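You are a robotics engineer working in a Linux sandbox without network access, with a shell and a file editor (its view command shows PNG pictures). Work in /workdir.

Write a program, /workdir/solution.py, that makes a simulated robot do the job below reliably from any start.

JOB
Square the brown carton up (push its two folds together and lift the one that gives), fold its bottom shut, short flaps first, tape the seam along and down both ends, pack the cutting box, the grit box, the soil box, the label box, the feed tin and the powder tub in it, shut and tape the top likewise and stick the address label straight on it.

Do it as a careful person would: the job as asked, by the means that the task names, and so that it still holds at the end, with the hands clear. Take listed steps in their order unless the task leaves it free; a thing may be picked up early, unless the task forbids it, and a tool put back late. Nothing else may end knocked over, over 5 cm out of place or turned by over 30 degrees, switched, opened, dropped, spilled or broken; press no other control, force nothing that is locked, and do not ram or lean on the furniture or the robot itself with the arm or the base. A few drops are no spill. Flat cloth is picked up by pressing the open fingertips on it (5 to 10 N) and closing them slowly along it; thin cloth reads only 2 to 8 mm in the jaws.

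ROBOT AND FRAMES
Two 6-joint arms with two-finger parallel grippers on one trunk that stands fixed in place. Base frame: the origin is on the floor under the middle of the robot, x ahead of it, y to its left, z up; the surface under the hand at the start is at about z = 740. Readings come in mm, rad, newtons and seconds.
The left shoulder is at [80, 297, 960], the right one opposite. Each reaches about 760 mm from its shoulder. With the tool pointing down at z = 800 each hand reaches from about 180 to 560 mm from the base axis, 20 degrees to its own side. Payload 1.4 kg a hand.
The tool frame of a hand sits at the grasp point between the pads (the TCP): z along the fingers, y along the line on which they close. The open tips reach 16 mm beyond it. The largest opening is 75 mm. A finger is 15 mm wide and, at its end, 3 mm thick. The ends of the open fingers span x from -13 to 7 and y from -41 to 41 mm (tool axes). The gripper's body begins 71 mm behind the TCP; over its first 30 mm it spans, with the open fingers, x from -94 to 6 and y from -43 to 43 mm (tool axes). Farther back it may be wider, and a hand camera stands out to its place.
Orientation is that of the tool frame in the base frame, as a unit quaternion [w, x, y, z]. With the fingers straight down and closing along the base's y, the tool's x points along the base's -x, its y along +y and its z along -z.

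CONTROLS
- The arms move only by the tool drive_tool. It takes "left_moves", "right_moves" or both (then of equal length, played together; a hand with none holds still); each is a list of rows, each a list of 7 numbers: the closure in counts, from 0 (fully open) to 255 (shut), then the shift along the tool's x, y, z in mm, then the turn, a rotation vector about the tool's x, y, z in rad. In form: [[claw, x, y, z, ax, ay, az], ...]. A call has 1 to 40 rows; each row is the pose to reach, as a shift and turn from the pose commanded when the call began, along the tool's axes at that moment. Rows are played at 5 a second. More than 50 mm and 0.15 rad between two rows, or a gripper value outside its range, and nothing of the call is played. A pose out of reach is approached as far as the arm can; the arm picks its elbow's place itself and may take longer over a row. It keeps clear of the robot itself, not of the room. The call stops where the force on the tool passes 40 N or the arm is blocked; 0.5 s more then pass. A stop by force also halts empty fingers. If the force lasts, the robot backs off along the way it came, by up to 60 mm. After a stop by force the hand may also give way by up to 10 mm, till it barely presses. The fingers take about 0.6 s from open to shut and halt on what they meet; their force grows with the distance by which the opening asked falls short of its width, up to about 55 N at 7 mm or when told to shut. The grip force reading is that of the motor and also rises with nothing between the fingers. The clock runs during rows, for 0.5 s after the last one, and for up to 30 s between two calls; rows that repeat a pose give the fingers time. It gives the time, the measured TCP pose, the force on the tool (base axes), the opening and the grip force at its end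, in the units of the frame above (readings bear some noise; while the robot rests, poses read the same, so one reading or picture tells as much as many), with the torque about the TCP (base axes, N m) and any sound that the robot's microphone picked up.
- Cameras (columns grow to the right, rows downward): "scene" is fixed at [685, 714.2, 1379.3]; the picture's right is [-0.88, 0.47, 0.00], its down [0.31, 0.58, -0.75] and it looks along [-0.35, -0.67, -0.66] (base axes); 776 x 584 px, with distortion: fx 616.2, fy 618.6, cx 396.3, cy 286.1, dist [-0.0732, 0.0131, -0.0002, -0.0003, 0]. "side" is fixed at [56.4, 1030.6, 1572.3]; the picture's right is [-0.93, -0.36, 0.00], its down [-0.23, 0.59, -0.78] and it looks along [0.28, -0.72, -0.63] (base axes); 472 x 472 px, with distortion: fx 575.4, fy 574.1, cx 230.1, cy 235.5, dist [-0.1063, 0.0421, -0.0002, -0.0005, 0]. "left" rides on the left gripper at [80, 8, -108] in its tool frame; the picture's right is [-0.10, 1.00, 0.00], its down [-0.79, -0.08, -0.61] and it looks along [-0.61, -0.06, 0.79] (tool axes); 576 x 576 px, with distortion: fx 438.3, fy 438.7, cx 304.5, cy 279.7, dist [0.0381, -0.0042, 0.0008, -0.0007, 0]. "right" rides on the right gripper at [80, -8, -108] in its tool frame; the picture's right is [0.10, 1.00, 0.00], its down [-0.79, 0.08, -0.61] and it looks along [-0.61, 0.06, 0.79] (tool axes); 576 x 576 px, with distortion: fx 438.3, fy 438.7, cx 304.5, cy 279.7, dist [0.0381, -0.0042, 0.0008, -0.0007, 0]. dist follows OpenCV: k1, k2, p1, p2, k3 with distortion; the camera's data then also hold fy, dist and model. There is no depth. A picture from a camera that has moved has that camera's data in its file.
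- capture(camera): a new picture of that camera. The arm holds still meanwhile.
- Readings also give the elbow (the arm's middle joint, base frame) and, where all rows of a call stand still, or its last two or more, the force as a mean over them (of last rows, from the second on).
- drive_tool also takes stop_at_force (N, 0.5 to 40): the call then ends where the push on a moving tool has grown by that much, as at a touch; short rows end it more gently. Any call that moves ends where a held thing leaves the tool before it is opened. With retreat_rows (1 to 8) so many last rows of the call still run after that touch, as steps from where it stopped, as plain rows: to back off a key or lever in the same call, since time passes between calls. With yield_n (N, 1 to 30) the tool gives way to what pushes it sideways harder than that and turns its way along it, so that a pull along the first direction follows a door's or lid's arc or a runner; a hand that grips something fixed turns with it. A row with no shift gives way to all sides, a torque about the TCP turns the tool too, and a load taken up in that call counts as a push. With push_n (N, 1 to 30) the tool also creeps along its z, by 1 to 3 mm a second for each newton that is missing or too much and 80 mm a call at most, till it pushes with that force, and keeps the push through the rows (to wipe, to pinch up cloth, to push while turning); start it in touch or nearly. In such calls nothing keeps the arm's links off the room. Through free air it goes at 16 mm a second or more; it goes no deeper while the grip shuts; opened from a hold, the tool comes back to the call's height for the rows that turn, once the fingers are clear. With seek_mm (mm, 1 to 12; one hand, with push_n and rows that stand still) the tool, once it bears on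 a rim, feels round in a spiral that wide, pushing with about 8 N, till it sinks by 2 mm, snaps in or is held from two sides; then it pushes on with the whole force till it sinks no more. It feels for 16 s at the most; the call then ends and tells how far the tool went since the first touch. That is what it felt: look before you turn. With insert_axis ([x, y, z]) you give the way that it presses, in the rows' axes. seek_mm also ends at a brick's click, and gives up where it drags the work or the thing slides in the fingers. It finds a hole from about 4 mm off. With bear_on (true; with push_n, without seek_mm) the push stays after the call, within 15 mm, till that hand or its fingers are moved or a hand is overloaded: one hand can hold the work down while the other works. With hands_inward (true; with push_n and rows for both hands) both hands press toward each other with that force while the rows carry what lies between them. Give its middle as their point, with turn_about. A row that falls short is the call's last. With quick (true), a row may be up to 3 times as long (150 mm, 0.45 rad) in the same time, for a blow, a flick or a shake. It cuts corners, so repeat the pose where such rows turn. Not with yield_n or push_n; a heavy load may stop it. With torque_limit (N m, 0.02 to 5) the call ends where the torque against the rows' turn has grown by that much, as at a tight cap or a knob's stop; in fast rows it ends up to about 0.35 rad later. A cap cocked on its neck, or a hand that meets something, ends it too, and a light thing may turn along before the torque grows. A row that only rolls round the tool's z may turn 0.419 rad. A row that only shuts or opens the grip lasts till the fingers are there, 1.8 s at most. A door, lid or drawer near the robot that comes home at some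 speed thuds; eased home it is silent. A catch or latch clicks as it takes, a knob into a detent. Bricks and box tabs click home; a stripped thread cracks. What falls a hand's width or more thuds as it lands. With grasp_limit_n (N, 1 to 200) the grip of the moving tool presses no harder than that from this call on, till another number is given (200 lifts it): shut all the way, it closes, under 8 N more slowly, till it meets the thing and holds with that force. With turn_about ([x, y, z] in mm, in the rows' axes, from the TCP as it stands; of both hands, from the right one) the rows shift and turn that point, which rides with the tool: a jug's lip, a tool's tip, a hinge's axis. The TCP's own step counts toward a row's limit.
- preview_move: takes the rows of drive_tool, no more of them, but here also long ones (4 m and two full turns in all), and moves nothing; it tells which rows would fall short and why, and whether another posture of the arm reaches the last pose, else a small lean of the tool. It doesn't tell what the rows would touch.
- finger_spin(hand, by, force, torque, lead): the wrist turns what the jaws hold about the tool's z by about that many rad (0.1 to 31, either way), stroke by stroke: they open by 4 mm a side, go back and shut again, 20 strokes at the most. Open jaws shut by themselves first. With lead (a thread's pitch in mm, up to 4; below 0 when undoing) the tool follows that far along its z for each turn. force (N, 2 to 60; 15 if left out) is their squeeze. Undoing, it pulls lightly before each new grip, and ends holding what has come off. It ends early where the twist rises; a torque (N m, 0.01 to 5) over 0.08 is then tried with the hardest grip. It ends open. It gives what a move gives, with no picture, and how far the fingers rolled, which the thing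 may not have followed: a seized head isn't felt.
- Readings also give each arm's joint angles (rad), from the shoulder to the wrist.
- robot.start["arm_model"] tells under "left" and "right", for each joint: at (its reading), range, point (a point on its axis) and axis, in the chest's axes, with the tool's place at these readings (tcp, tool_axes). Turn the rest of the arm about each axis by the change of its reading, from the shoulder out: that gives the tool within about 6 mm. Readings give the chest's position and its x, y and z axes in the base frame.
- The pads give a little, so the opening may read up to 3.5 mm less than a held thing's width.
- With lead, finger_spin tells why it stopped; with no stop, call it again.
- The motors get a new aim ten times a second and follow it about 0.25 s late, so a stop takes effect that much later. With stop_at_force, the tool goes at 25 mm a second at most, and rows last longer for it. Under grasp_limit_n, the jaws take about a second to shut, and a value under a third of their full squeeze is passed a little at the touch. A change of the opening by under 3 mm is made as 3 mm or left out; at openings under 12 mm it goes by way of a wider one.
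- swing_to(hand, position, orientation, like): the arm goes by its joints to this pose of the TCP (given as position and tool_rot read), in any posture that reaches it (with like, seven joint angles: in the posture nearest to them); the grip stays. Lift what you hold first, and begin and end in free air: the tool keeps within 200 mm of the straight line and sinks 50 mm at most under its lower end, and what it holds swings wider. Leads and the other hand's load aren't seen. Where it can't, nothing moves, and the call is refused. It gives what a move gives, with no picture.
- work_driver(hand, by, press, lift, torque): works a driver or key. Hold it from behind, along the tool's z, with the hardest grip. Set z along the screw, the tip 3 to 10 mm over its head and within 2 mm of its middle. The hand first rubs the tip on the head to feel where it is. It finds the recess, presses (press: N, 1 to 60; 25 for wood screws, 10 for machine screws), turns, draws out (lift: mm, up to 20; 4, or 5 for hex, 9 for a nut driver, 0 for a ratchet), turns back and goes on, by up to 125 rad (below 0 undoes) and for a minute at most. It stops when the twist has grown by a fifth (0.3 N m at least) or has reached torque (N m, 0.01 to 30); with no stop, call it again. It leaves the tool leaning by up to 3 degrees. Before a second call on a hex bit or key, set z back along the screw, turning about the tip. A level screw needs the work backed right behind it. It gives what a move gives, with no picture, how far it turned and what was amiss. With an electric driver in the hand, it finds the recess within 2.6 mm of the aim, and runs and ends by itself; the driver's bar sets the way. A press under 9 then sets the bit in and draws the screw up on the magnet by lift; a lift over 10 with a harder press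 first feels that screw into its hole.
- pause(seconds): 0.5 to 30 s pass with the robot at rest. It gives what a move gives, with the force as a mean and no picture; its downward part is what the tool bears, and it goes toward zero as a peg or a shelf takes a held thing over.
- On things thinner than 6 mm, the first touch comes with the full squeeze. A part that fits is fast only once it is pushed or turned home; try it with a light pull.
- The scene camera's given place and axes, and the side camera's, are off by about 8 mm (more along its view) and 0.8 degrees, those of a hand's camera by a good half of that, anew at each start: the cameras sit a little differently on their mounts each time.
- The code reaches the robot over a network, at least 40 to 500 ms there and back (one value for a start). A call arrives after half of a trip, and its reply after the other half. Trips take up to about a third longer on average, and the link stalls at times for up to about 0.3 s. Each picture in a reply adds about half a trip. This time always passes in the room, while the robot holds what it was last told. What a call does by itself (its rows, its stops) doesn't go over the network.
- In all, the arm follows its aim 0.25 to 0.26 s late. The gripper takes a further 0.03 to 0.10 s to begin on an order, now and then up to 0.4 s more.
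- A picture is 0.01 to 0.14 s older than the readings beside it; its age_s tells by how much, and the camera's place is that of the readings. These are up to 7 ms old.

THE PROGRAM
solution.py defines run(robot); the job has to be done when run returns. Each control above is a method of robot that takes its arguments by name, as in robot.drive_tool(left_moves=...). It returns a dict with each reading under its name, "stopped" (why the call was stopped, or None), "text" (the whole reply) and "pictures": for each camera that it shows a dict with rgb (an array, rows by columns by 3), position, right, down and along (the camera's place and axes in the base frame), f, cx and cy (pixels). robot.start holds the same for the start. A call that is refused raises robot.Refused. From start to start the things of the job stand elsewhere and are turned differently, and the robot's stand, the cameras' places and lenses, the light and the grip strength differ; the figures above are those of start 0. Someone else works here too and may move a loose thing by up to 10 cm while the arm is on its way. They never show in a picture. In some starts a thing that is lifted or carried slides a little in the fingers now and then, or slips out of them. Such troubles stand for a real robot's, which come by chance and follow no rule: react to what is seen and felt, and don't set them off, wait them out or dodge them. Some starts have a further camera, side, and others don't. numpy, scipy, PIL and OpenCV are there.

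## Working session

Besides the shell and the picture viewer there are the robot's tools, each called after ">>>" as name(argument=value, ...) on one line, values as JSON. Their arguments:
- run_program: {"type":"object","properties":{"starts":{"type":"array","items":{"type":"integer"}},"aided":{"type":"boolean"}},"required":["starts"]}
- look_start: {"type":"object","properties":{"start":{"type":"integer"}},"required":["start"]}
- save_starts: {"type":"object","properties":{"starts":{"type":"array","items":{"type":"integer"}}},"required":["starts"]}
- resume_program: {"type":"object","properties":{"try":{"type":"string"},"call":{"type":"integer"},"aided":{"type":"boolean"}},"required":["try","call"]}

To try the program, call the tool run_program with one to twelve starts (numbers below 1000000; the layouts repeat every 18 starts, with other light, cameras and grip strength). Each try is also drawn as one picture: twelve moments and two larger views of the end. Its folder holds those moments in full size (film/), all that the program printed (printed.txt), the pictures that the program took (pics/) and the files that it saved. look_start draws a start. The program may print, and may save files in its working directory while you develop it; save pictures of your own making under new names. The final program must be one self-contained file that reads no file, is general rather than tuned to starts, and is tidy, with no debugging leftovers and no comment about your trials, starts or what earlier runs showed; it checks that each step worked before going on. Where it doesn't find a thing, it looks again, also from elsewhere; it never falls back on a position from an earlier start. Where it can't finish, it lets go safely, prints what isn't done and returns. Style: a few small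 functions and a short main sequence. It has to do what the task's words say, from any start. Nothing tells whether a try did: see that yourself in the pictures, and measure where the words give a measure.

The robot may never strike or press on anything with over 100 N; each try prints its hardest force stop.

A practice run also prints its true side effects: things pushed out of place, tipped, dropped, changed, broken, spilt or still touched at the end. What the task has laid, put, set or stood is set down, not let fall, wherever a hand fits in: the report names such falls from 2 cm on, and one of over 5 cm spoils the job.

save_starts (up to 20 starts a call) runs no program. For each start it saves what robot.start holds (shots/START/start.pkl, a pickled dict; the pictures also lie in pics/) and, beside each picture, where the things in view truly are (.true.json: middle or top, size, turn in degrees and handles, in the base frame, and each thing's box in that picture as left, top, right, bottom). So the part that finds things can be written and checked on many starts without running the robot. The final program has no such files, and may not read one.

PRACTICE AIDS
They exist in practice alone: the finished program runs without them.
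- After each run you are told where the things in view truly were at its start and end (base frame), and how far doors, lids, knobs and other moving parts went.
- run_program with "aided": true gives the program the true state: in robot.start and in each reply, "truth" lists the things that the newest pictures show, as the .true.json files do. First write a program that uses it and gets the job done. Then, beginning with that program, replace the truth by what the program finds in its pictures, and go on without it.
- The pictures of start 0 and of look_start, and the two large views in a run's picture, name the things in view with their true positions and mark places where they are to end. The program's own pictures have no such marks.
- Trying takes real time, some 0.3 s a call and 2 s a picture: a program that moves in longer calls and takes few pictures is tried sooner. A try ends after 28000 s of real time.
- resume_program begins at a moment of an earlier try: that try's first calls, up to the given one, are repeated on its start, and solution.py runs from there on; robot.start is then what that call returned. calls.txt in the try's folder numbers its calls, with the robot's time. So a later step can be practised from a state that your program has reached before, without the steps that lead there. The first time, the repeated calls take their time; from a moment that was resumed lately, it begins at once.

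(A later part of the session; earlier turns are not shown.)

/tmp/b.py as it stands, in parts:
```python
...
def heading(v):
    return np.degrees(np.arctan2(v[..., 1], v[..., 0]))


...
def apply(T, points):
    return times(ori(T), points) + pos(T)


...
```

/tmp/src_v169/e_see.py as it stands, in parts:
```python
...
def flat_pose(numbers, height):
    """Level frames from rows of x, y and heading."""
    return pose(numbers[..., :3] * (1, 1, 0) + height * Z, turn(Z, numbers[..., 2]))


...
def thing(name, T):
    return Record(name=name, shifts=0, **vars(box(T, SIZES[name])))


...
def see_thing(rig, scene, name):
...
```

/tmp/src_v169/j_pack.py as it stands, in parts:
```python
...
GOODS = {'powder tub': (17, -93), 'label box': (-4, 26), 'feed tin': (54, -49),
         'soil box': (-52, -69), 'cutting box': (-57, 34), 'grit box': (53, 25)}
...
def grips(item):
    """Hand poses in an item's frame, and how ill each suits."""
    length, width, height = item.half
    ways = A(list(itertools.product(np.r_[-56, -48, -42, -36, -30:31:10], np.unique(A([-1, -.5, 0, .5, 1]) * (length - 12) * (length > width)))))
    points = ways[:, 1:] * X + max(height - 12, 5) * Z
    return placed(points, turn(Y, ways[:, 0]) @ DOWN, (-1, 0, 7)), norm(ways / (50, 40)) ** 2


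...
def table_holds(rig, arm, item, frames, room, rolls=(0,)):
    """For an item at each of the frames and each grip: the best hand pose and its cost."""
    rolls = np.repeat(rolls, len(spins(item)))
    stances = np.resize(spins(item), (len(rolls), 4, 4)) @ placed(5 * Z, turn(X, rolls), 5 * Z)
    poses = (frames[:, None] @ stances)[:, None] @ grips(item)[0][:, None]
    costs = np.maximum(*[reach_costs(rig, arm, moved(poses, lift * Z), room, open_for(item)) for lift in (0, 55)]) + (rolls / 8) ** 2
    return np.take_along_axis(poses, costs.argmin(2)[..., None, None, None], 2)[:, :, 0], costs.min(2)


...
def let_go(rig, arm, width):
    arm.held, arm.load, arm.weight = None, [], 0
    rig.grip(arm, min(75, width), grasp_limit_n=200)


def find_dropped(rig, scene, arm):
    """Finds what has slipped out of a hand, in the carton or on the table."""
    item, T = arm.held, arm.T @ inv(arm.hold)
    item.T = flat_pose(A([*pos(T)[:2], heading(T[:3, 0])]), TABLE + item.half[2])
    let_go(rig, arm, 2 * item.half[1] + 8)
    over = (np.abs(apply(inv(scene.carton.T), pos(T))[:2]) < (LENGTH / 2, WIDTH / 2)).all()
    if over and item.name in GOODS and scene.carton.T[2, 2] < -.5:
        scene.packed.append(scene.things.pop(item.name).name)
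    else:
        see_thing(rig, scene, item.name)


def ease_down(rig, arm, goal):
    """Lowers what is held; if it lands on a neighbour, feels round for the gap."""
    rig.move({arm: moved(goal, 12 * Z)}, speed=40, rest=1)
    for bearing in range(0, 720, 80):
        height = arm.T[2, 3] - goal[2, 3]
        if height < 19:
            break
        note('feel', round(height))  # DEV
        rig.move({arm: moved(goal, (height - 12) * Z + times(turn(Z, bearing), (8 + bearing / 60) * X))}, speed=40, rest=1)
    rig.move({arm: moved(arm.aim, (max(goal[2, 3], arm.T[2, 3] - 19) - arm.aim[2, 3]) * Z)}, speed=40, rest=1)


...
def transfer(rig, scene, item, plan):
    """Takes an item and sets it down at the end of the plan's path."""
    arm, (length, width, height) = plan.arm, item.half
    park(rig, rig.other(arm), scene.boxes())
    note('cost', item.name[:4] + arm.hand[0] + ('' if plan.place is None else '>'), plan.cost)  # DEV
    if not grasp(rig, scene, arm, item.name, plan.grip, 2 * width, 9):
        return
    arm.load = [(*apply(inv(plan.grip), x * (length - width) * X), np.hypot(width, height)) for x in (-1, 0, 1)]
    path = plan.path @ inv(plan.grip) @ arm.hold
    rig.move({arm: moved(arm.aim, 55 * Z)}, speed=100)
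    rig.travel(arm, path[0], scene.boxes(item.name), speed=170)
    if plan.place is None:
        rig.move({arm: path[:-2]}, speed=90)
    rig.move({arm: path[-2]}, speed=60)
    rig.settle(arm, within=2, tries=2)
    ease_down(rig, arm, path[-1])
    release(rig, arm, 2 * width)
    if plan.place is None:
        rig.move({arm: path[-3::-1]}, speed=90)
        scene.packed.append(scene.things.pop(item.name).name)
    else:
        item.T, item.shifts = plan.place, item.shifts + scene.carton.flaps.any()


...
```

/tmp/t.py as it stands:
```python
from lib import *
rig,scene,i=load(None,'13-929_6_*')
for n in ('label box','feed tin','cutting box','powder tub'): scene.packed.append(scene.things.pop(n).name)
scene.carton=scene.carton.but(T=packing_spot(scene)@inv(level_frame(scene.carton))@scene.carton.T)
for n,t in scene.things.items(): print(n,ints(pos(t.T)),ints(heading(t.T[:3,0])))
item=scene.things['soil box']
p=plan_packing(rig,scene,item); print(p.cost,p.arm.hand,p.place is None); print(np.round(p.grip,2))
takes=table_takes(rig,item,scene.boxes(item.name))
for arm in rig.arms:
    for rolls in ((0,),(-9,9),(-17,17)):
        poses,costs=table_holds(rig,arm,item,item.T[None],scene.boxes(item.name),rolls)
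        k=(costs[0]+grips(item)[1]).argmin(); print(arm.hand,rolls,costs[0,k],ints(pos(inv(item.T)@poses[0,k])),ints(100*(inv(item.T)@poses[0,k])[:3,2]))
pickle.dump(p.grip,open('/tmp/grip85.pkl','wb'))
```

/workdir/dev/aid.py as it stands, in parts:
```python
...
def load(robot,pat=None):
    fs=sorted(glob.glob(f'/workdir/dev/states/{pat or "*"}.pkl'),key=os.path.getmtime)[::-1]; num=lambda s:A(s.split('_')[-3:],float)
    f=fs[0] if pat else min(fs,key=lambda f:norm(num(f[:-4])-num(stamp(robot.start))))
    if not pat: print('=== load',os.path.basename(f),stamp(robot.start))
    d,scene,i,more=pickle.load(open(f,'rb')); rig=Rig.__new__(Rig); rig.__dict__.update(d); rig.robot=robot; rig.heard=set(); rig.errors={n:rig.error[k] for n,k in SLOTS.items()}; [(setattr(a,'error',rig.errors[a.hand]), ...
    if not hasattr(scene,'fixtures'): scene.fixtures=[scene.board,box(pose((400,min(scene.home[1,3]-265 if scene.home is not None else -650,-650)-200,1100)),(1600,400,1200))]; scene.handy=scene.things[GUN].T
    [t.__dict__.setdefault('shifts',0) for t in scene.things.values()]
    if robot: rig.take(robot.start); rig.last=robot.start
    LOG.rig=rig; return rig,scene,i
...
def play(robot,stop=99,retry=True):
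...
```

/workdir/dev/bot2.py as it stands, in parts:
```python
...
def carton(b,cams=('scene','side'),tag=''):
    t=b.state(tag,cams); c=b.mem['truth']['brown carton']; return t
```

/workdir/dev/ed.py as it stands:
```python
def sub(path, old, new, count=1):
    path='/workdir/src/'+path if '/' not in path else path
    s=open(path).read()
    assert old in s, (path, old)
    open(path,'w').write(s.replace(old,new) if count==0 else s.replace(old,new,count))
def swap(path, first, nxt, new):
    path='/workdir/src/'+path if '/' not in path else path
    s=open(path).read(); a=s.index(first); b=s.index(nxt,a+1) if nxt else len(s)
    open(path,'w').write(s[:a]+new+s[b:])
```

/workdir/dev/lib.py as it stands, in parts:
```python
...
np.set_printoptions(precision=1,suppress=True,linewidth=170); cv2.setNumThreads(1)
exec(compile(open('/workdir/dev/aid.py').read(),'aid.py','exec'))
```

```bash
cd /workdir/dev; cat > /tmp/e.py <<'E'
from ed import *
sub('e_see.py',"Record(name=name, shifts=0, ","Record(name=name, shifts=0, slips=0, ")
sub('j_pack.py',"""for lift in (0, 55)]) + (rolls / 8) ** 2
""","""for lift in (0, 55)])
    costs += np.outer(1 + 2 * grips(item)[1], (rolls / 8) ** 2)
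""")
swap('j_pack.py','def find_dropped','def ease_down','''def in_carton(scene, item):
    local = apply(inv(scene.carton.T), pos(item.T))
    return item.name in GOODS and scene.carton.T[2, 2] < -.5 and (np.abs(local[:2]) < (LENGTH / 2, WIDTH / 2)).all()


def find_dropped(rig, scene, arm):
    """Finds what has slipped out of a hand, in the carton or on the table."""
    item, T = arm.held, arm.T @ inv(arm.hold)
    item.T, item.slips = flat_pose(A([*pos(T)[:2], heading(T[:3, 0])]), TABLE + item.half[2]), item.slips + 1
    let_go(rig, arm, 2 * item.half[1] + 8)
    if not in_carton(scene, item):
        see_thing(rig, scene, item.name)
    elif T[2, 3] > TABLE + HEIGHT + FLAP:
        with contextlib.suppress(Failed):
            see_thing(rig, scene, item.name)
    if in_carton(scene, item):
        scene.packed.append(scene.things.pop(item.name).name)


''')
sub('j_pack.py',"plan.grip, 2 * width, 9):","plan.grip, 2 * width, min(16 + 5 * item.slips, 26)):")
sub('/workdir/dev/aid.py',"[t.__dict__.setdefault('shifts',0) for t in scene.things.values()]","[(t.__dict__.setdefault('shifts',0),t.__dict__.setdefault('slips',0)) for t in scene.things.values()]")
E
PYTHONPATH=. python3 /tmp/e.py; PYTHONPATH=.:$PYTHONPATH python3 /tmp/t.py; cat ../src/i_tape.py
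```

```text
soil box 627 259 760 86
grit box 500 100 759 135
tape gun 497 -542 769 35
label feeder 759 -351 778 1
17.1198062511912 left False
[[ 1.  -0.  -0.   1. ]
 [-0.  -1.  -0.3  2.9]
 [ 0.   0.3 -1.  14.6]
 [ 0.   0.   0.   1. ]]
left (0,) 108.41143891965721 -34 0 15 0 0 -100
left (-9, 9) 62.31591042657625 2 2 15 -17 -15 -97
left (-17, 17) 4.624267928622731 1 3 15 0 -29 -96
right (0,) 238.06752601000082 -39 0 11 83 0 -56
right (-9, 9) 187.11460176329948 -39 1 11 83 -9 -55
right (-17, 17) 162.24809850703525 -39 2 11 83 -16 -53


# ---------------------------------------------------------------- the tape gun
# Its frame lies in its middle: x from the handle toward the roller, y toward the roll and the blade, z along the roller.

ROLLER, ROLLER_AT, HANDLE = 12., A([141.5, -50.5, 0]), 23.
GUN_WEIGHT, GUN_BALANCE = 4.7, A([26.5, -2.5, 0])
GUN_BALLS = A([(141.5, -50.5, z, 13) for z in (-17, 17)] + [(39.5 + 28 * cos(a), 7.5 + 28 * sin(a), 0, 33) for a in range(0, 360, 60)]
              + [(106.5, -38.5, 0, 28)] + [(x, -17.5, 0, 18) for x in (-88, -114, -140)])
TAPING_GRIP = pose((-45.5, -17.5, -2), turn(Y, -10) @ axes(-Z, X))
SHIFTING_WAYS = A(list(itertools.product((0, -11, -22, -33), range(-48, 33, 8), (0, 180))), float)
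SHIFTING_GRIPS = pose((-63.5, -17.5, -2) + np.abs(SHIFTING_WAYS[:, :1]) / 4 * Z,
                      turn(X, SHIFTING_WAYS[:, 0]) @ turn(Y, SHIFTING_WAYS[:, 1]) @ DOWN @ turn(Z, SHIFTING_WAYS[:, 2]))


def sight_gun(rig, T, spread):
    """The gun's frame as the hand's camera sees its roll, given how far it may have slid and turned in the jaws from T."""
    arm, shot = rig.right, rig.shoot('right')

    def slid(n):
        return pose(n[..., :3], turn(Y, n[..., 3])) @ T
    numbers, quality = fit([shot], lambda n: roll_outlines(arm.T @ slid(n), 24), np.zeros(4), spread, (1, 1, 1.5, 2.5), (5, 3, 2, 1.3, 1))
    note('gun', numbers, 100 * quality)  # DEV
    if quality < .2:
        raise Failed('the tape gun does not sit in the hand as it should')
    return slid(numbers)


def take_gun(rig, scene, grip):
    """Tells whether the right hand has got the gun."""
    arm = rig.right
    if not grasp(rig, scene, arm, GUN, grip, HANDLE, 200):
        return False
    if grip is TAPING_GRIP:
        arm.sighted = sight_gun(rig, inv(arm.hold), (5, 5, 5, 0))
    arm.load = list(np.c_[apply(inv(grip), GUN_BALLS[:, :3]), GUN_BALLS[:, 3]])
    arm.weight, arm.centre = GUN_WEIGHT, apply(inv(grip), GUN_BALANCE)
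    scene.home = scene.things[GUN].T if scene.home is None else scene.home
    rig.move({arm: moved(arm.aim, 25 * Z)}, speed=60)
    return True


def check_gun(rig):
    """Allows for a gun that has slid in the jaws since it was last sighted."""
    arm, before = rig.right, rig.right.sighted
    arm.sighted = sight_gun(rig, before, (10, 0, 0, 20))
    arm.hold = arm.hold @ before @ inv(arm.sighted)
    arm.point = apply(inv(arm.hold), ROLLER_AT)


def leave_gun(rig, scene, place):
    arm, at = rig.right, place @ rig.right.hold
    arm.point = np.zeros(3)
    rig.travel(arm, moved(at, 25 * Z), scene.boxes(GUN), speed=130)
    rig.move({arm: moved(at, 3 * Z)}, speed=60)
    arm.weight, arm.load = 0, []
    rig.move({arm: moved(at, -Z)}, speed=30, rest=2)
    let_go(rig, arm, 60)
    rig.move({arm: moved(at, -60 * at[:3, 2])})
    scene.things[GUN].T = place


def handy_place(rig, scene, zone):
    """A place outside the zone where the gun lies so that the hand can take it for taping."""
    gun, room = scene.things[GUN], scene.room(GUN)
    places = flat_pose(A(list(itertools.product(range(300, 561, 20), range(-580, -379, 20), range(10, 81, 5))), float), gun.T[2, 3])
    free = (clearance(apply(places[:, None], GUN_BALLS[:, :3]), room + zone, table=False) - GUN_BALLS[:, 3]).min(1)
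    cost = (np.maximum(0, 20 - free) / 6) ** 2 + norm(pos(places) - pos(gun.T)) / 60 + apart(ori(places), ori(gun.T)) / 50
    cost += (np.maximum(0, 45 - scene.on_table(apply(places, pos(TAPING_GRIP)))) / 8) ** 2
    for poses in (places @ TAPING_GRIP, moved(places @ pose(R=turn(Z, 8)) @ TAPING_GRIP, A([20, -20, 25])), places @ SHIFTING_GRIPS[8]):
        cost += rig.strain(rig.right, poses, room, width=60, partner=False, point=np.zeros(3))
    note('cost', 'handy', cost.min())  # DEV
    return places[cost.argmin()]


def plan_gun_shift(rig, scene, place):
    """A grip on the gun and a place as far toward the given one as that grip gets it."""
    now, room, parts = scene.things[GUN].T, scene.boxes(GUN), A([1, .75, .5, .3])
    frames, costs = between(now, place, np.r_[0, parts]), []
    for T in frames:
        poses = moved(T @ SHIFTING_GRIPS, A([0, 55])[:, None, None] * Z)
        free = (clearance(apply(T, GUN_BALLS[:, :3]), room, table=False) - GUN_BALLS[:, 3]).min()
        costs.append(reach_costs(rig, rig.right, poses, room + [box(T @ pose((40, 7, 0)), (100, 100, 44))], 60).max(0) + 30 * (free < 0))
    costs = np.maximum(costs[0], costs[1:]) + 20 * (1 - parts[:, None]) + np.abs(SHIFTING_WAYS) @ (1 / 1.5, 1 / 24, 1 / 90)
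    i, k = np.unravel_index(costs.argmin(), costs.shape)
    note('cost', 'gun', costs.min(), (100 * parts[i], *SHIFTING_WAYS[k]))  # DEV
    return SHIFTING_GRIPS[k], frames[i + 1]


def shift_gun(rig, scene, place, within=20):
    for _ in range(7):
        now = scene.things[GUN].T
        if norm(pos(now) - pos(place)) < within and apart(ori(now), ori(place)) < within / 2:
            return
        grip, goal = plan_gun_shift(rig, scene, place)
        if take_gun(rig, scene, grip):
            leave_gun(rig, scene, goal)
            see_thing(rig, scene, GUN)
    raise Failed('the tape gun does not come to its place')


def draw_gun(rig, scene):
    """Takes the gun for taping, after laying it ready again if it has been moved."""
    for _ in range(4):
        shift_gun(rig, scene, scene.handy, 28)
        if take_gun(rig, scene, TAPING_GRIP):
            return
    raise Failed('the tape gun cannot be taken')


END = LENGTH / 2 + CARD + ROLLER


def roller_path(rig, carton, *plan):
    """Hand poses for rows of the roller's place along the seam, its height over the top and the gun's slope."""
    way, (run, rise, slope) = seam_of(carton), A(plan, float).T[..., None]
    places = pos(carton.T) + run * way + (TOP + ROLLER + rise) * Z
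    return pose(places, axes(np.cross(Z, way), -cos(slope) * way - sin(slope) * Z)) @ pose(-ROLLER_AT) @ rig.right.hold


def roll(rig, carton, *plan, along=0, down=0):
    """Takes the roller along a plan with a push along the seam or down, which the left hand braces as firmly as it may."""
    left, right, way = *rig.arms, seam_of(carton)
    brace = holding(left, left.aim, along / 27 * way) * left.force.any()
    for T in roller_path(rig, carton, *plan):
        for _ in range(2):
            stopped = rig.move({right: T, left: left.aim}, {right: along * way - down * Z, left: brace}, speed=45)
            if 'left hand' not in str(stopped):
                break
            brace = .8 * brace
        if stopped not in HARMLESS:
            raise Failed('the tape gun is held up')


def start_tape(rig, carton):
    """Presses the tape's end on the right wall and draws it up over the edge; gives the carton where the wall was felt."""
    way = seam_of(carton)
    for push in (5, 6.5, 8):
        roll(rig, carton, (-END - 20, -57, 84))
        rig.settle(rig.right, within=2, tries=2)
        rig.heard.clear()
        roll(rig, carton, (-END - 2, -57, 84))
        roll(rig, carton, (-END, -57, 84), along=push)
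        gap = rig.right.ahead @ way
        note('wall', gap)  # DEV
        if abs(gap) > 22:
            raise Failed('the carton is not where it was seen')
        felt = carton.but(T=moved(carton.T, .7 * gap * way))
        roll(rig, felt, (-END, -30, 84), along=push)
        if 'rip' in rig.heard:
            roll(rig, felt, (-END, -14, 84), along=push)
            roll(rig, felt, (-END - 3, -6, 82), (-END - 1, 7, 80), (-END + 25, 5, 78))
            return felt
        note('no rip')  # DEV
        roll(rig, carton, (-END - 12, -30, 84))
    raise Failed('the tape does not catch')


def hand_over(rig, carton, room, slope):
    """Moves the left hand from the seam to the far flap, out of the gun's way."""
    left, way, boxes = rig.left, seam_of(carton), room + carton.panels()
    passing = roller_path(rig, carton, (30, 0, slope + 10), (80, 0, slope), (END, 4, slope), (END + 12, -57, slope))
    stages = [(pos(carton.T) + TOP * Z + 45 * way + 52 * np.cross(way, Z), -15 * Z, boxes, pointing(-Z, 35))] * 5
    aside = fingertip_path(rig, left, stages, 1000, [rig.right.aim, *passing])[0]
    rig.move({left: [left.aim, moved(left.aim, 20 * Z)]}, {left: 0 * Z})
    left.width = 0
    rig.travel(left, moved(aside, 20 * Z), boxes)
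    rig.move({left: [aside, aside]}, {left: [0 * Z, holding(left, aside)]}, speed=60)


def lay_strip(rig, carton, room):
    """Rolls tape up the right end, along the seam and down the left end. Tells whether it went in one piece."""
    left, right = rig.arms

    def easiest_of(*rows, partner):
        costs = rig.strain(right, roller_path(rig, carton, *rows), room, -6 * Z, partner=partner) + np.arange(len(rows)) / 2
        note('cost', 'roll', costs.min(), rows[costs.argmin()])  # DEV
        return rows[costs.argmin()]
    carton = start_tape(rig, carton)
    slope = easiest_of(*[(END, -57, s) for s in (36, 42, 48)], partner=False)[2]
    roll(rig, carton, (-END + 25, 0, 78), easiest_of((-40, 0, 65), (-40, 0, 72), (-45, 0, 78), (-60, 0, 78), (-75, 0, 78), partner=left.aim), down=6)
    hand_over(rig, carton, room, slope)
    roll(rig, carton, (30, 0, slope + 10), (80, 0, slope), (END - 18, 0, slope), down=6)
    roll(rig, carton, (END - 16, 4, slope), (END + 6, 5, slope), (END + 6, -26, slope))
    roll(rig, carton, (END, -26, slope), (END, -64, slope), along=-5)
    note('wall', right.ahead @ seam_of(carton), right.ahead[2], ' '.join(rig.heard))  # DEV
    whole = 'snap' not in rig.heard
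    roll(rig, carton, (END + 14, -64, slope))
    rig.move({left: [left.aim, moved(left.aim, 30 * Z + 60 * np.cross(seam_of(carton), Z))]}, {left: 0 * Z})
    roll(rig, carton, (END + 25, -40, 60), (END + 25, 60, 65))
    return whole and 'snap' in rig.heard


def tape_seam(rig, scene, carton):
    """Tapes the seam while the left hand, which bears on it, holds the carton; lays another strip if one breaks."""
    left, right = rig.arms
    hold, width, room = left.aim, left.width, scene.room(GUN)
    for _ in range(3):
        rig.travel(right, roller_path(rig, carton, (-END - 20, -57, 84))[0], room + carton.panels(), rest=1)
        check_gun(rig)
        if not left.force.any():
            left.width = width
            rig.travel(left, moved(hold, 25 * Z), room + carton.panels())
            rig.move({left: [hold, hold]}, {left: [0 * Z, holding(left, hold)]}, speed=60)
        whole = lay_strip(rig, carton, room)
        park(rig, left, scene.boxes(GUN))
        if whole:
            return
        note('strip broke')  # DEV
    raise Failed('the tape keeps breaking')


def taped(shots, carton):
    """Whether tape lies on both sides of the seam, all along it and down both ends, wherever the pictures show these."""
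    way = seam_of(carton)
    spots = [(run * way + TOP * Z, Z) for run in range(-105, 106, 42)] + [(side * (END - ROLLER) * way + (TOP - 25) * Z, side * way) for side in (-1, 1)]
    best = np.full((len(spots), 2), np.nan)
    for shot in shots:
        tape = np.where(shades(shot)[3], np.nan, colour_map(shot, 'tape'))
        for i, (spot, out) in enumerate(spots):
            points = pos(carton.T) + spot + np.outer((-8, 8), np.cross(way, Z))
            if angle(pos(shot.T) - points[0], out) < 75:
                best[i] = np.fmax(best[i], ndimage.map_coordinates(tape, shot.project(points).T[::-1], order=1, cval=np.nan))
    note('tape', np.nan_to_num(best, nan=.5), carton, shots)  # DEV
    return not (best < .4).any()


def fold_in(rig, scene):
    """Folds the short flaps of the upper end, after bending back long ones that lean into their way."""
    true_up(rig, scene)
    bring(rig, scene, 20)
    straighten_flaps(rig, scene)
    see_carton(rig, scene, [fold_short_flaps(rig, scene.carton, scene.room(), 122 if scene.packed else 150)], flaps=20)


def tape_is_seen(rig, scene):
    """Whether the pictures just taken, and more from other sides, show the seam taped."""
    carton = scene.carton
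    right_end = pos(carton.T) - LENGTH / 2 * seam_of(carton)
    shots = scene.shots + [look(rig, rig.right, right_end, 300, scene.boxes(), 120)]
    with contextlib.suppress(Failed):
        return seek(rig, scene, 'tape', pos(carton.T), lambda shots: taped(shots, carton), shots)


def seal(rig, scene):
    """Folds the long flaps of the upper end and tapes them."""
    longs = upper_flaps(scene.carton)[1]
    if scene.carton.flaps[longs].min() > 80 and tape_is_seen(rig, scene):
        return
    bring(rig, scene, 30)
    bridged = bool(scene.packed) and scene.carton.flaps[longs].max() < 25
    shut = fold_long_flaps(rig, scene.carton, scene.room(), bridged, 65 if scene.packed else 15)
    carton = see_carton(rig, scene, [shut] + [shut.folded({k: 10}) for k in longs], [rig.right], shift=40)
    if carton.flaps[longs].min() < 80:
        raise Failed('a long flap is not down')
    scene.carton = sprung = carton.folded(dict.fromkeys(longs, 48))
    draw_gun(rig, scene)
    tape_seam(rig, scene, carton)
    leave_gun(rig, scene, scene.things[GUN].T)
    if see_carton(rig, scene, [carton, sprung]).flaps[longs].min() < 80 or not tape_is_seen(rig, scene):
        raise Failed('the seam is not taped')
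```

```bash
cd /workdir/dev; cat > exp.py <<'E'
from lib import *
_init=Rig.__init__
def init(s,robot):
    _init(s,robot); s.fixed=['scene']
Rig.__init__=init
def run(robot):
    play(robot)
E
rm -f log*; df -h /workdir | tail -1; du -sh /workdir/runs /workdir/dev/looks; cat ../src/k_label.py ../src/h_shut.py
```

```text
/dev/vda        252G   16G   66G  20% /
9.4G	/workdir/runs
1.5G	/workdir/dev/looks


# ---------------------------------------------------------------- the address label
# Its frame lies in its middle: x from the end that juts out of the feeder along its length, z up.

BITE = (13 - LABEL[0] / 2) * X
PICKING = A([(-35, 0, 0), (0, 0, 0), (0, 0, 8), (-12, 0, 30), (-40, 0, 60), (-70, 0, 90)], float)
LAYING = A([(10, 60, 14), (9, 38, 14), (2, 22, 22), (-3, 14, 26)], float)       # run, rise and the hand's pitch


def label_grip(pitch, slant):
    """The hand's pose in the label's frame, with one finger over and one under its free end."""
    return placed(BITE, turn(Z, slant) @ turn(Y, pitch) @ axes(X, Y), TIP)


def picking_path(rig, scene):
    """The hand's poses that pinch the label and draw it off the feeder, and their slant to it."""
    ways = A(list(itertools.product(range(20, 41, 3), range(-24, 25, 6))), float)
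    label = scene.things[FEEDER].T @ LABEL_AT
    paths, body = label @ pose(PICKING)[:, None] @ label_grip(*ways.T), box(label @ pose((30, 0, -40)), (110, 120, 75))
    costs = reach_costs(rig, rig.right, paths, scene.room(FEEDER) + [body], 30).max(0) + norm((ways - (25, 0)) / (8, 10)) ** 2
    note('cost', 'pick', costs.min(), ways[costs.argmin()])  # DEV
    return paths[:, costs.argmin()], ways[costs.argmin(), 1]


def label_place(frame):
    """Where the label belongs on a carton that stands at a level frame: along the middle of the far long flap."""
    return frame @ pose((FLAP / 2, 0, TABLE + HEIGHT + CARD), turn(Z, 90.))


def laying_path(place, slant):
    """The hand's poses that let the label's drooping end touch first and then lower the rest."""
    return place[..., None, :, :] @ pose(LAYING[:, :1] * X + LAYING[:, 1:2] * Z) @ label_grip(LAYING[:, 2], slant)


def labelling_spot(rig, scene):
    """A place for the carton that is clear of the hand at the feeder and handy for laying the label."""
    path, slant = picking_path(rig, scene)
    spots = A(list(itertools.product(range(340, 461, 15), range(-30, 121, 15), range(92, 114, 7))), float)
    frames, balls = flat_pose(spots - (0, 0, 90), 0), rig.right.balls(30)
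    hand = apply(inv(frames)[:, None, None], ball_centres('right', joints('right', path)[0], balls))
    free = (clearance(hand, [box(pose(TABLE * Z), (180, 250, 210))], table=False) - balls[:, 4]).min((1, 2))
    cost = reach_costs(rig, rig.right, laying_path(label_place(frames), slant), scene.room(), 0).max(1) + (np.maximum(0, 25 - free) / 6) ** 2
    cost += crowding(frames, rim(A([90, 160])), scene.room(), 25) + (np.maximum(0, 95 - scene.on_table(pos(frames))) / 8) ** 2
    cost += norm((spots - (390, 20, 100)) / (50, 60, 15)) ** 2
    note('cost', 'lay', cost.min(), spots[cost.argmin()])  # DEV
    return frames[cost.argmin()]


def take_label(rig, scene):
    arm = rig.right
    see_thing(rig, scene, FEEDER)
    path, slant = picking_path(rig, scene)
    arm.width, arm.point = 30, TIP
    rig.travel(arm, path[0], scene.boxes())
    rig.settle(arm)
    rig.move({arm: path[1]}, speed=40)
    rig.settle(arm, tries=2)
    rig.move({arm: path[2]}, widths={arm: 0}, rest=4)
    rig.move({arm: path[3:]}, speed=50)
    arm.load, arm.least = [(0, 0, 60, 40), (0, 0, 95, 40)], -9
    return slant


def label_in_hand(rig, scene, slant):
    """How the label lies in the fingers, against how it should."""
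    due = rig.right.T @ inv(label_grip(0., slant))

    def finder(shots):
        numbers, quality = fit(shots, lambda n: [outline('white', due @ placed(BITE, turn(Y, n[:, 3]), BITE) @ flat_pose(n, 0), LABEL, 5)],
                               (0, 0, 0, 11), (12, 20, 14, 14), (1, 1, 1, 1), (7, 4, 2.5, 1.6), (6, 12, 8, 8))
        note('label', numbers, quality, shots)  # DEV
        return Record(T=flat_pose(numbers, 0)) if quality > .2 else None
    return seek(rig, scene, 'address label', pos(due), finder, arms=[rig.left], distance=330).T


def dab(rig, arm, R, points, stay=False):
    """Presses the fingertips on each of the points."""
    path = placed(np.repeat(points, 3, 0) + np.tile([8, 0, 8], len(points))[:, None] * Z, R, TIP)
    forces = np.tile([0, -7, 0], len(points))[:, None] * Z
    rig.move({arm: path[:len(path) - stay]}, {arm: forces[:len(path) - stay]}, speed=60)


def stick_label(rig, scene, slant):
    """Lays the label down; the left hand presses it on while the right lets go."""
    left, right = rig.arms
    place, boxes = label_place(level_frame(scene.carton)), scene.boxes()
    rig.travel(right, laying_path(place, slant)[0], boxes, speed=120)
    rig.settle(right)
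    path = laying_path(place @ inv(label_in_hand(rig, scene, slant)), slant)
    right.load = []
    for T in path:
        rig.move({right: T}, speed=30)
        rig.settle(right, tries=2)
    spots = apply(place, np.linspace(47, -47, 7)[:, None] * X)
    turns = level_jaws(place[:3, 1], np.arange(-40, 41, 10))
    left.width, left.point = 38, TIP
    costs = sum(rig.strain(left, placed(p, turns, TIP), boxes, -7 * Z) for p in spots[[0, 3]]) + (angle(turns[:, :, 2], -Z) / 20) ** 2
    R = turns[costs.argmin()]
    rig.travel(left, placed(spots[0] + 25 * Z, R, TIP), boxes)
    dab(rig, left, R, spots[:4], stay=True)
    rig.move({right: path[-1]}, widths={right: 8}, rest=3)
    rig.move({right: moved(path[-1], A([-25 * place[:3, 0], 35 * Z - 60 * place[:3, 0]]))}, speed=30)
    park(rig, right, boxes)
    dab(rig, left, R, spots[3:])
    rig.move({left: moved(left.aim, 50 * Z)})


def label_carton(rig, scene):
    bring(rig, scene, 15)
    stick_label(rig, scene, take_label(rig, scene))
    place = label_place(level_frame(see_carton(rig, scene, shift=40)))

    def finder(shots):
        numbers, quality = fit(shots, lambda n: [outline('white', place @ flat_pose(n, 0), LABEL, 5)], (0, 0, 0), (60, 60, 45), (1, 1, 1))
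        note('label', numbers, quality, shots)  # DEV
        return Record(shift=norm(numbers[:2]), turn=abs(numbers[2])) if quality > .2 else None
    off = seek(rig, scene, 'label on the carton', pos(place), finder, arms=[rig.left], distance=330)
    if off.shift > 25 or off.turn > 6:
        print(f'The label sits {off.shift:.0f} mm and {off.turn:.0f} degrees off; it cannot be moved again.')


def put_gun_back(rig, scene):
    """Moves the carton over to where it is to be labelled and the gun to its own place."""
    now, scene.things[GUN].T = scene.things[GUN].T, scene.home
    scene.spot = labelling_spot(rig, scene)
    scene.things[GUN].T = now
    bring(rig, scene, 15)
    shift_gun(rig, scene, scene.home)


# ---------------------------------------------------------------- folding an end shut

SHANK = A([(x, side * np.interp(d, (0, 16, 36, 51), (3, 6, 9, 15)), 16 - d) for d in range(0, 52, 4) for side in (-1, 1)
           for x in (6, np.interp(d, (0, 16, 36, 51), (-8, -17, -30, -48)))]) - TIP


def flap_stages(arm, carton, ks, k, plan, room, turns=ORIENTATIONS):
    """Stages for a fingertip on flap k while the flaps ks follow a plan of (bend, distance from the crease, force, offset)."""
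    stages = []
    for bend, radius, force, offset in plan:
        now = carton.folded({j: bend + carton.flaps[j] * np.interp(bend, (45, 90), (1, 0)) * (carton.flaps[j] < 30) for j in ks})
        F = now.flap(k)
        place = apply(F, (CARD / 2, offset * np.sign(F[1, 1]), radius))
        out, _, up = np.moveaxis(ori(F).T @ turns @ SHANK.T, 1, 0)
        sunk = np.where(up < FLAP - radius + 4, -out, 0).max(1)
        frames = links(arm.hand, joints(arm.hand, placed(place, turns, TIP))[0])
        creep = 1000 * (torques(frames, place, F[:3, 0]) * torques(frames, place, F[:3, 2])) @ (1 / STIFFNESS + GIVE)
        liking = (np.maximum(0, sunk - 5) / 2) ** 2 + (angle(turns[:, :, 2], -F[:3, 0] - .5 * Z) / 60) ** 2 + (creep / 1.2) ** 2
        if not force:
            liking += 30 * (joints(arm.hand, placed(place + 15 * Z + 18 * F[:3, 0], turns, TIP))[1] < .08)
        stages.append((place, -(force + .01) * F[:3, 0], room + now.panels(), liking))
    return stages


def close_in(rig, paths, stages):
    """Brings shut fingertips to the start of their paths, last from outside and above."""
    for arm, path in paths.items():
        arm.width, arm.point = 0, TIP
        rig.travel(arm, moved(path[0], 15 * Z - 18 * unit(stages[arm][1][1])), stages[arm][0][2])
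    rig.move({arm: path[0] for arm, path in paths.items()}, speed=60)
    rig.settle(*paths, within=2.5, tries=2)


def press_along(rig, paths, stages, steps):
    """Takes the fingertips through these of their stages, pressing harder where one falls behind."""
    extra = dict.fromkeys(paths, 0)
    for i in steps:
        forces = {arm: stages[arm][i][1] + extra[arm] * unit(stages[arm][i][1]) for arm in paths}
        stopped = rig.move(at_stage(paths, i), forces, speed=60) not in HARMLESS
        for arm in paths:
            lag = -arm.ahead @ unit(forces[arm]) - 5
            extra[arm] = np.clip(extra[arm] + .2 * lag, 0, 9)
            if stopped or lag > 40:
                raise Failed('a flap does not give')


def seam_of(carton):
    """The level direction of the seam, toward the left."""
    return unit(carton.T[:3, 0] * (1, 1, 0)) * np.sign(carton.T[1, 0])


def upper_flaps(carton):
    """The numbers of the upper end's flaps: the short ones left and right, the long ones near and far."""
    end = 0 if carton.T[2, 2] > 0 else 4
    return ([end + k for k in ((0, 2) if carton.T[1, 0] > 0 else (2, 0))],
            [end + k for k in ((3, 1) if carton.T[0, 1] > 0 else (1, 3))])


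def fold_short_flaps(rig, carton, room, bend):
    """Both hands press the short flaps in past flat and hold them there until the creases have set."""
    ks = upper_flaps(carton)[0]
    plan = [(*p, 0) for p in ((-16, 64, 0), (0, 64, 2), (20, 64, 4), (45, 64, 4.5), (70, 64, 5), (95, 62, 5), ((95 + bend) / 2, 58, 4), (bend, 54, 3.5))]
    stages = {arm: flap_stages(arm, carton, ks, k, plan, room) for arm, k in zip(rig.arms, ks)}
    paths = {}
    for arm in rig.arms * 2:
        paths[arm] = fingertip_path(rig, arm, stages[arm], partner=paths.get(rig.other(arm)))
    close_in(rig, paths, stages)
    press_along(rig, paths, stages, range(1, len(plan)))
    rig.wait(5)
    rig.move(at_stage(paths, [6, 5, 4, 3, 2, 1]), dict.fromkeys(paths, 0 * Z), speed=90)
    return carton.folded({k: bend - 50 for k in ks})


def bridge(carton):
    """The left hand laid along the far side of the seam, so that its fingertips and its camera hold both short flaps down."""
    seam = seam_of(carton)
    tip = pos(carton.T) - 78 * seam + 34 * np.cross(seam, Z) + (HEIGHT / 2 - 16) * Z
    return placed(tip, axes(-sin(51) * seam - cos(51) * Z, -Z), (6, 0, 16))


def holding(arm, T, lean=0):
    """The push that holds the carton down: 17 N, or less where the soft joints would give so far that the arm counts as blocked."""
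    force = -17 * (Z + lean)
    q, lead = arm.wanted(T, force)
    return force * min(1, 110 / norm(pos(links(arm.hand, q + lead)[-1]) - pos(links(arm.hand, q)[-1])))


def long_flap_paths(rig, carton, room, bridged):
    """Stages and paths of the right hand on the near flap and of the left, with its jaws level and across the seam, on the far one."""
    (left, right), ks = rig.arms, upper_flaps(carton)[1]
    plan = [(*p, 30) for p in ((-16, 72, 0), (0, 72, 2), (20, 72, 5), (45, 71, 6), (68, 68, 6), (90, 64, 7))]
    turns = level_jaws(times(turn(Z, A([45, 60, 75, 90, 105, 120, 135])), seam_of(carton)), np.arange(-50, 51, 10))
    stages = {left: flap_stages(left, carton, ks, ks[1], plan + plan[-1:], room, turns),
              right: flap_stages(right, carton, ks, ks[0], plan + [(90, 64, 7, -50)], room)}
    paths = {left: fingertip_path(rig, left, stages[left], 3, None, turns)}
    beside = [bridge(carton)] * 4 + list(paths[left][4:]) if bridged else paths[left]
    paths[right] = fingertip_path(rig, right, stages[right], partner=beside)
    paths[left] = fingertip_path(rig, left, stages[left], 3, paths[right][[4, 4, 4, 4, 4, 5, 6]] if bridged else paths[right], turns)
    return stages, paths


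def fold_long_flaps(rig, carton, room, bridged, hold_at):
    """Both hands fold the long flaps; then the left spreads its fingers over the seam, so far along it, and holds them alone."""
    left, right = rig.arms
    left.width = right.width = 0
    stages, paths = long_flap_paths(rig, carton, room, bridged)
    if bridged:
        over = bridge(carton)
        close_in(rig, {right: paths[right]}, stages)
        rig.travel(left, moved(over, 70 * Z), room + carton.panels())
        rig.settle(left, within=2, tries=2)
        left.point = A([58., 4, -49])
        rig.move({left: over}, {left: -9 * Z}, speed=50, rest=2)
        press_along(rig, {right: paths[right]}, stages, (1, 2, 3))
        rig.move({left: moved(over, 110 * Z)}, {left: 0 * Z})
        press_along(rig, {right: paths[right]}, stages, (4,))
        close_in(rig, {left: paths[left]}, stages)
        press_along(rig, {left: paths[left]}, stages, (1, 2, 3, 4))
    else:
        close_in(rig, paths, stages)
        press_along(rig, paths, stages, (1, 2, 3, 4))
    press_along(rig, paths, stages, (5,))
    seam = seam_of(carton)
    far = np.cross(seam, Z)
    rig.move({left: left.aim, right: paths[right][[5, 6, 6]]}, {left: -10 * Z, right: [-5 * Z, -5 * Z - 3 * seam, -10 * Z]}, speed=60)
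    width = 48 / abs(left.aim[:3, 1] @ far)
    over = placed(pos(carton.T) + TOP * Z + hold_at * seam, ori(left.aim), leading_edge(ori(left.aim), -Z) * (1, 0, 1))
    forces = [-4 * Z, -4 * Z + 3 * unit(pos(over) - pos(left.aim)), holding(left, over)]
    if rig.move({left: [left.aim, over, over]}, {left: forces}, speed=40, widths={left: [0, width, width]}) not in HARMLESS:
        raise Failed('the left hand does not come to bear on the seam')
    rig.move({right: [right.aim, moved(right.aim, 30 * Z - 40 * right.aim[:3, 2])]}, {right: 0 * Z})
    return carton.folded({k: 90 for pair in upper_flaps(carton) for k in pair})
```

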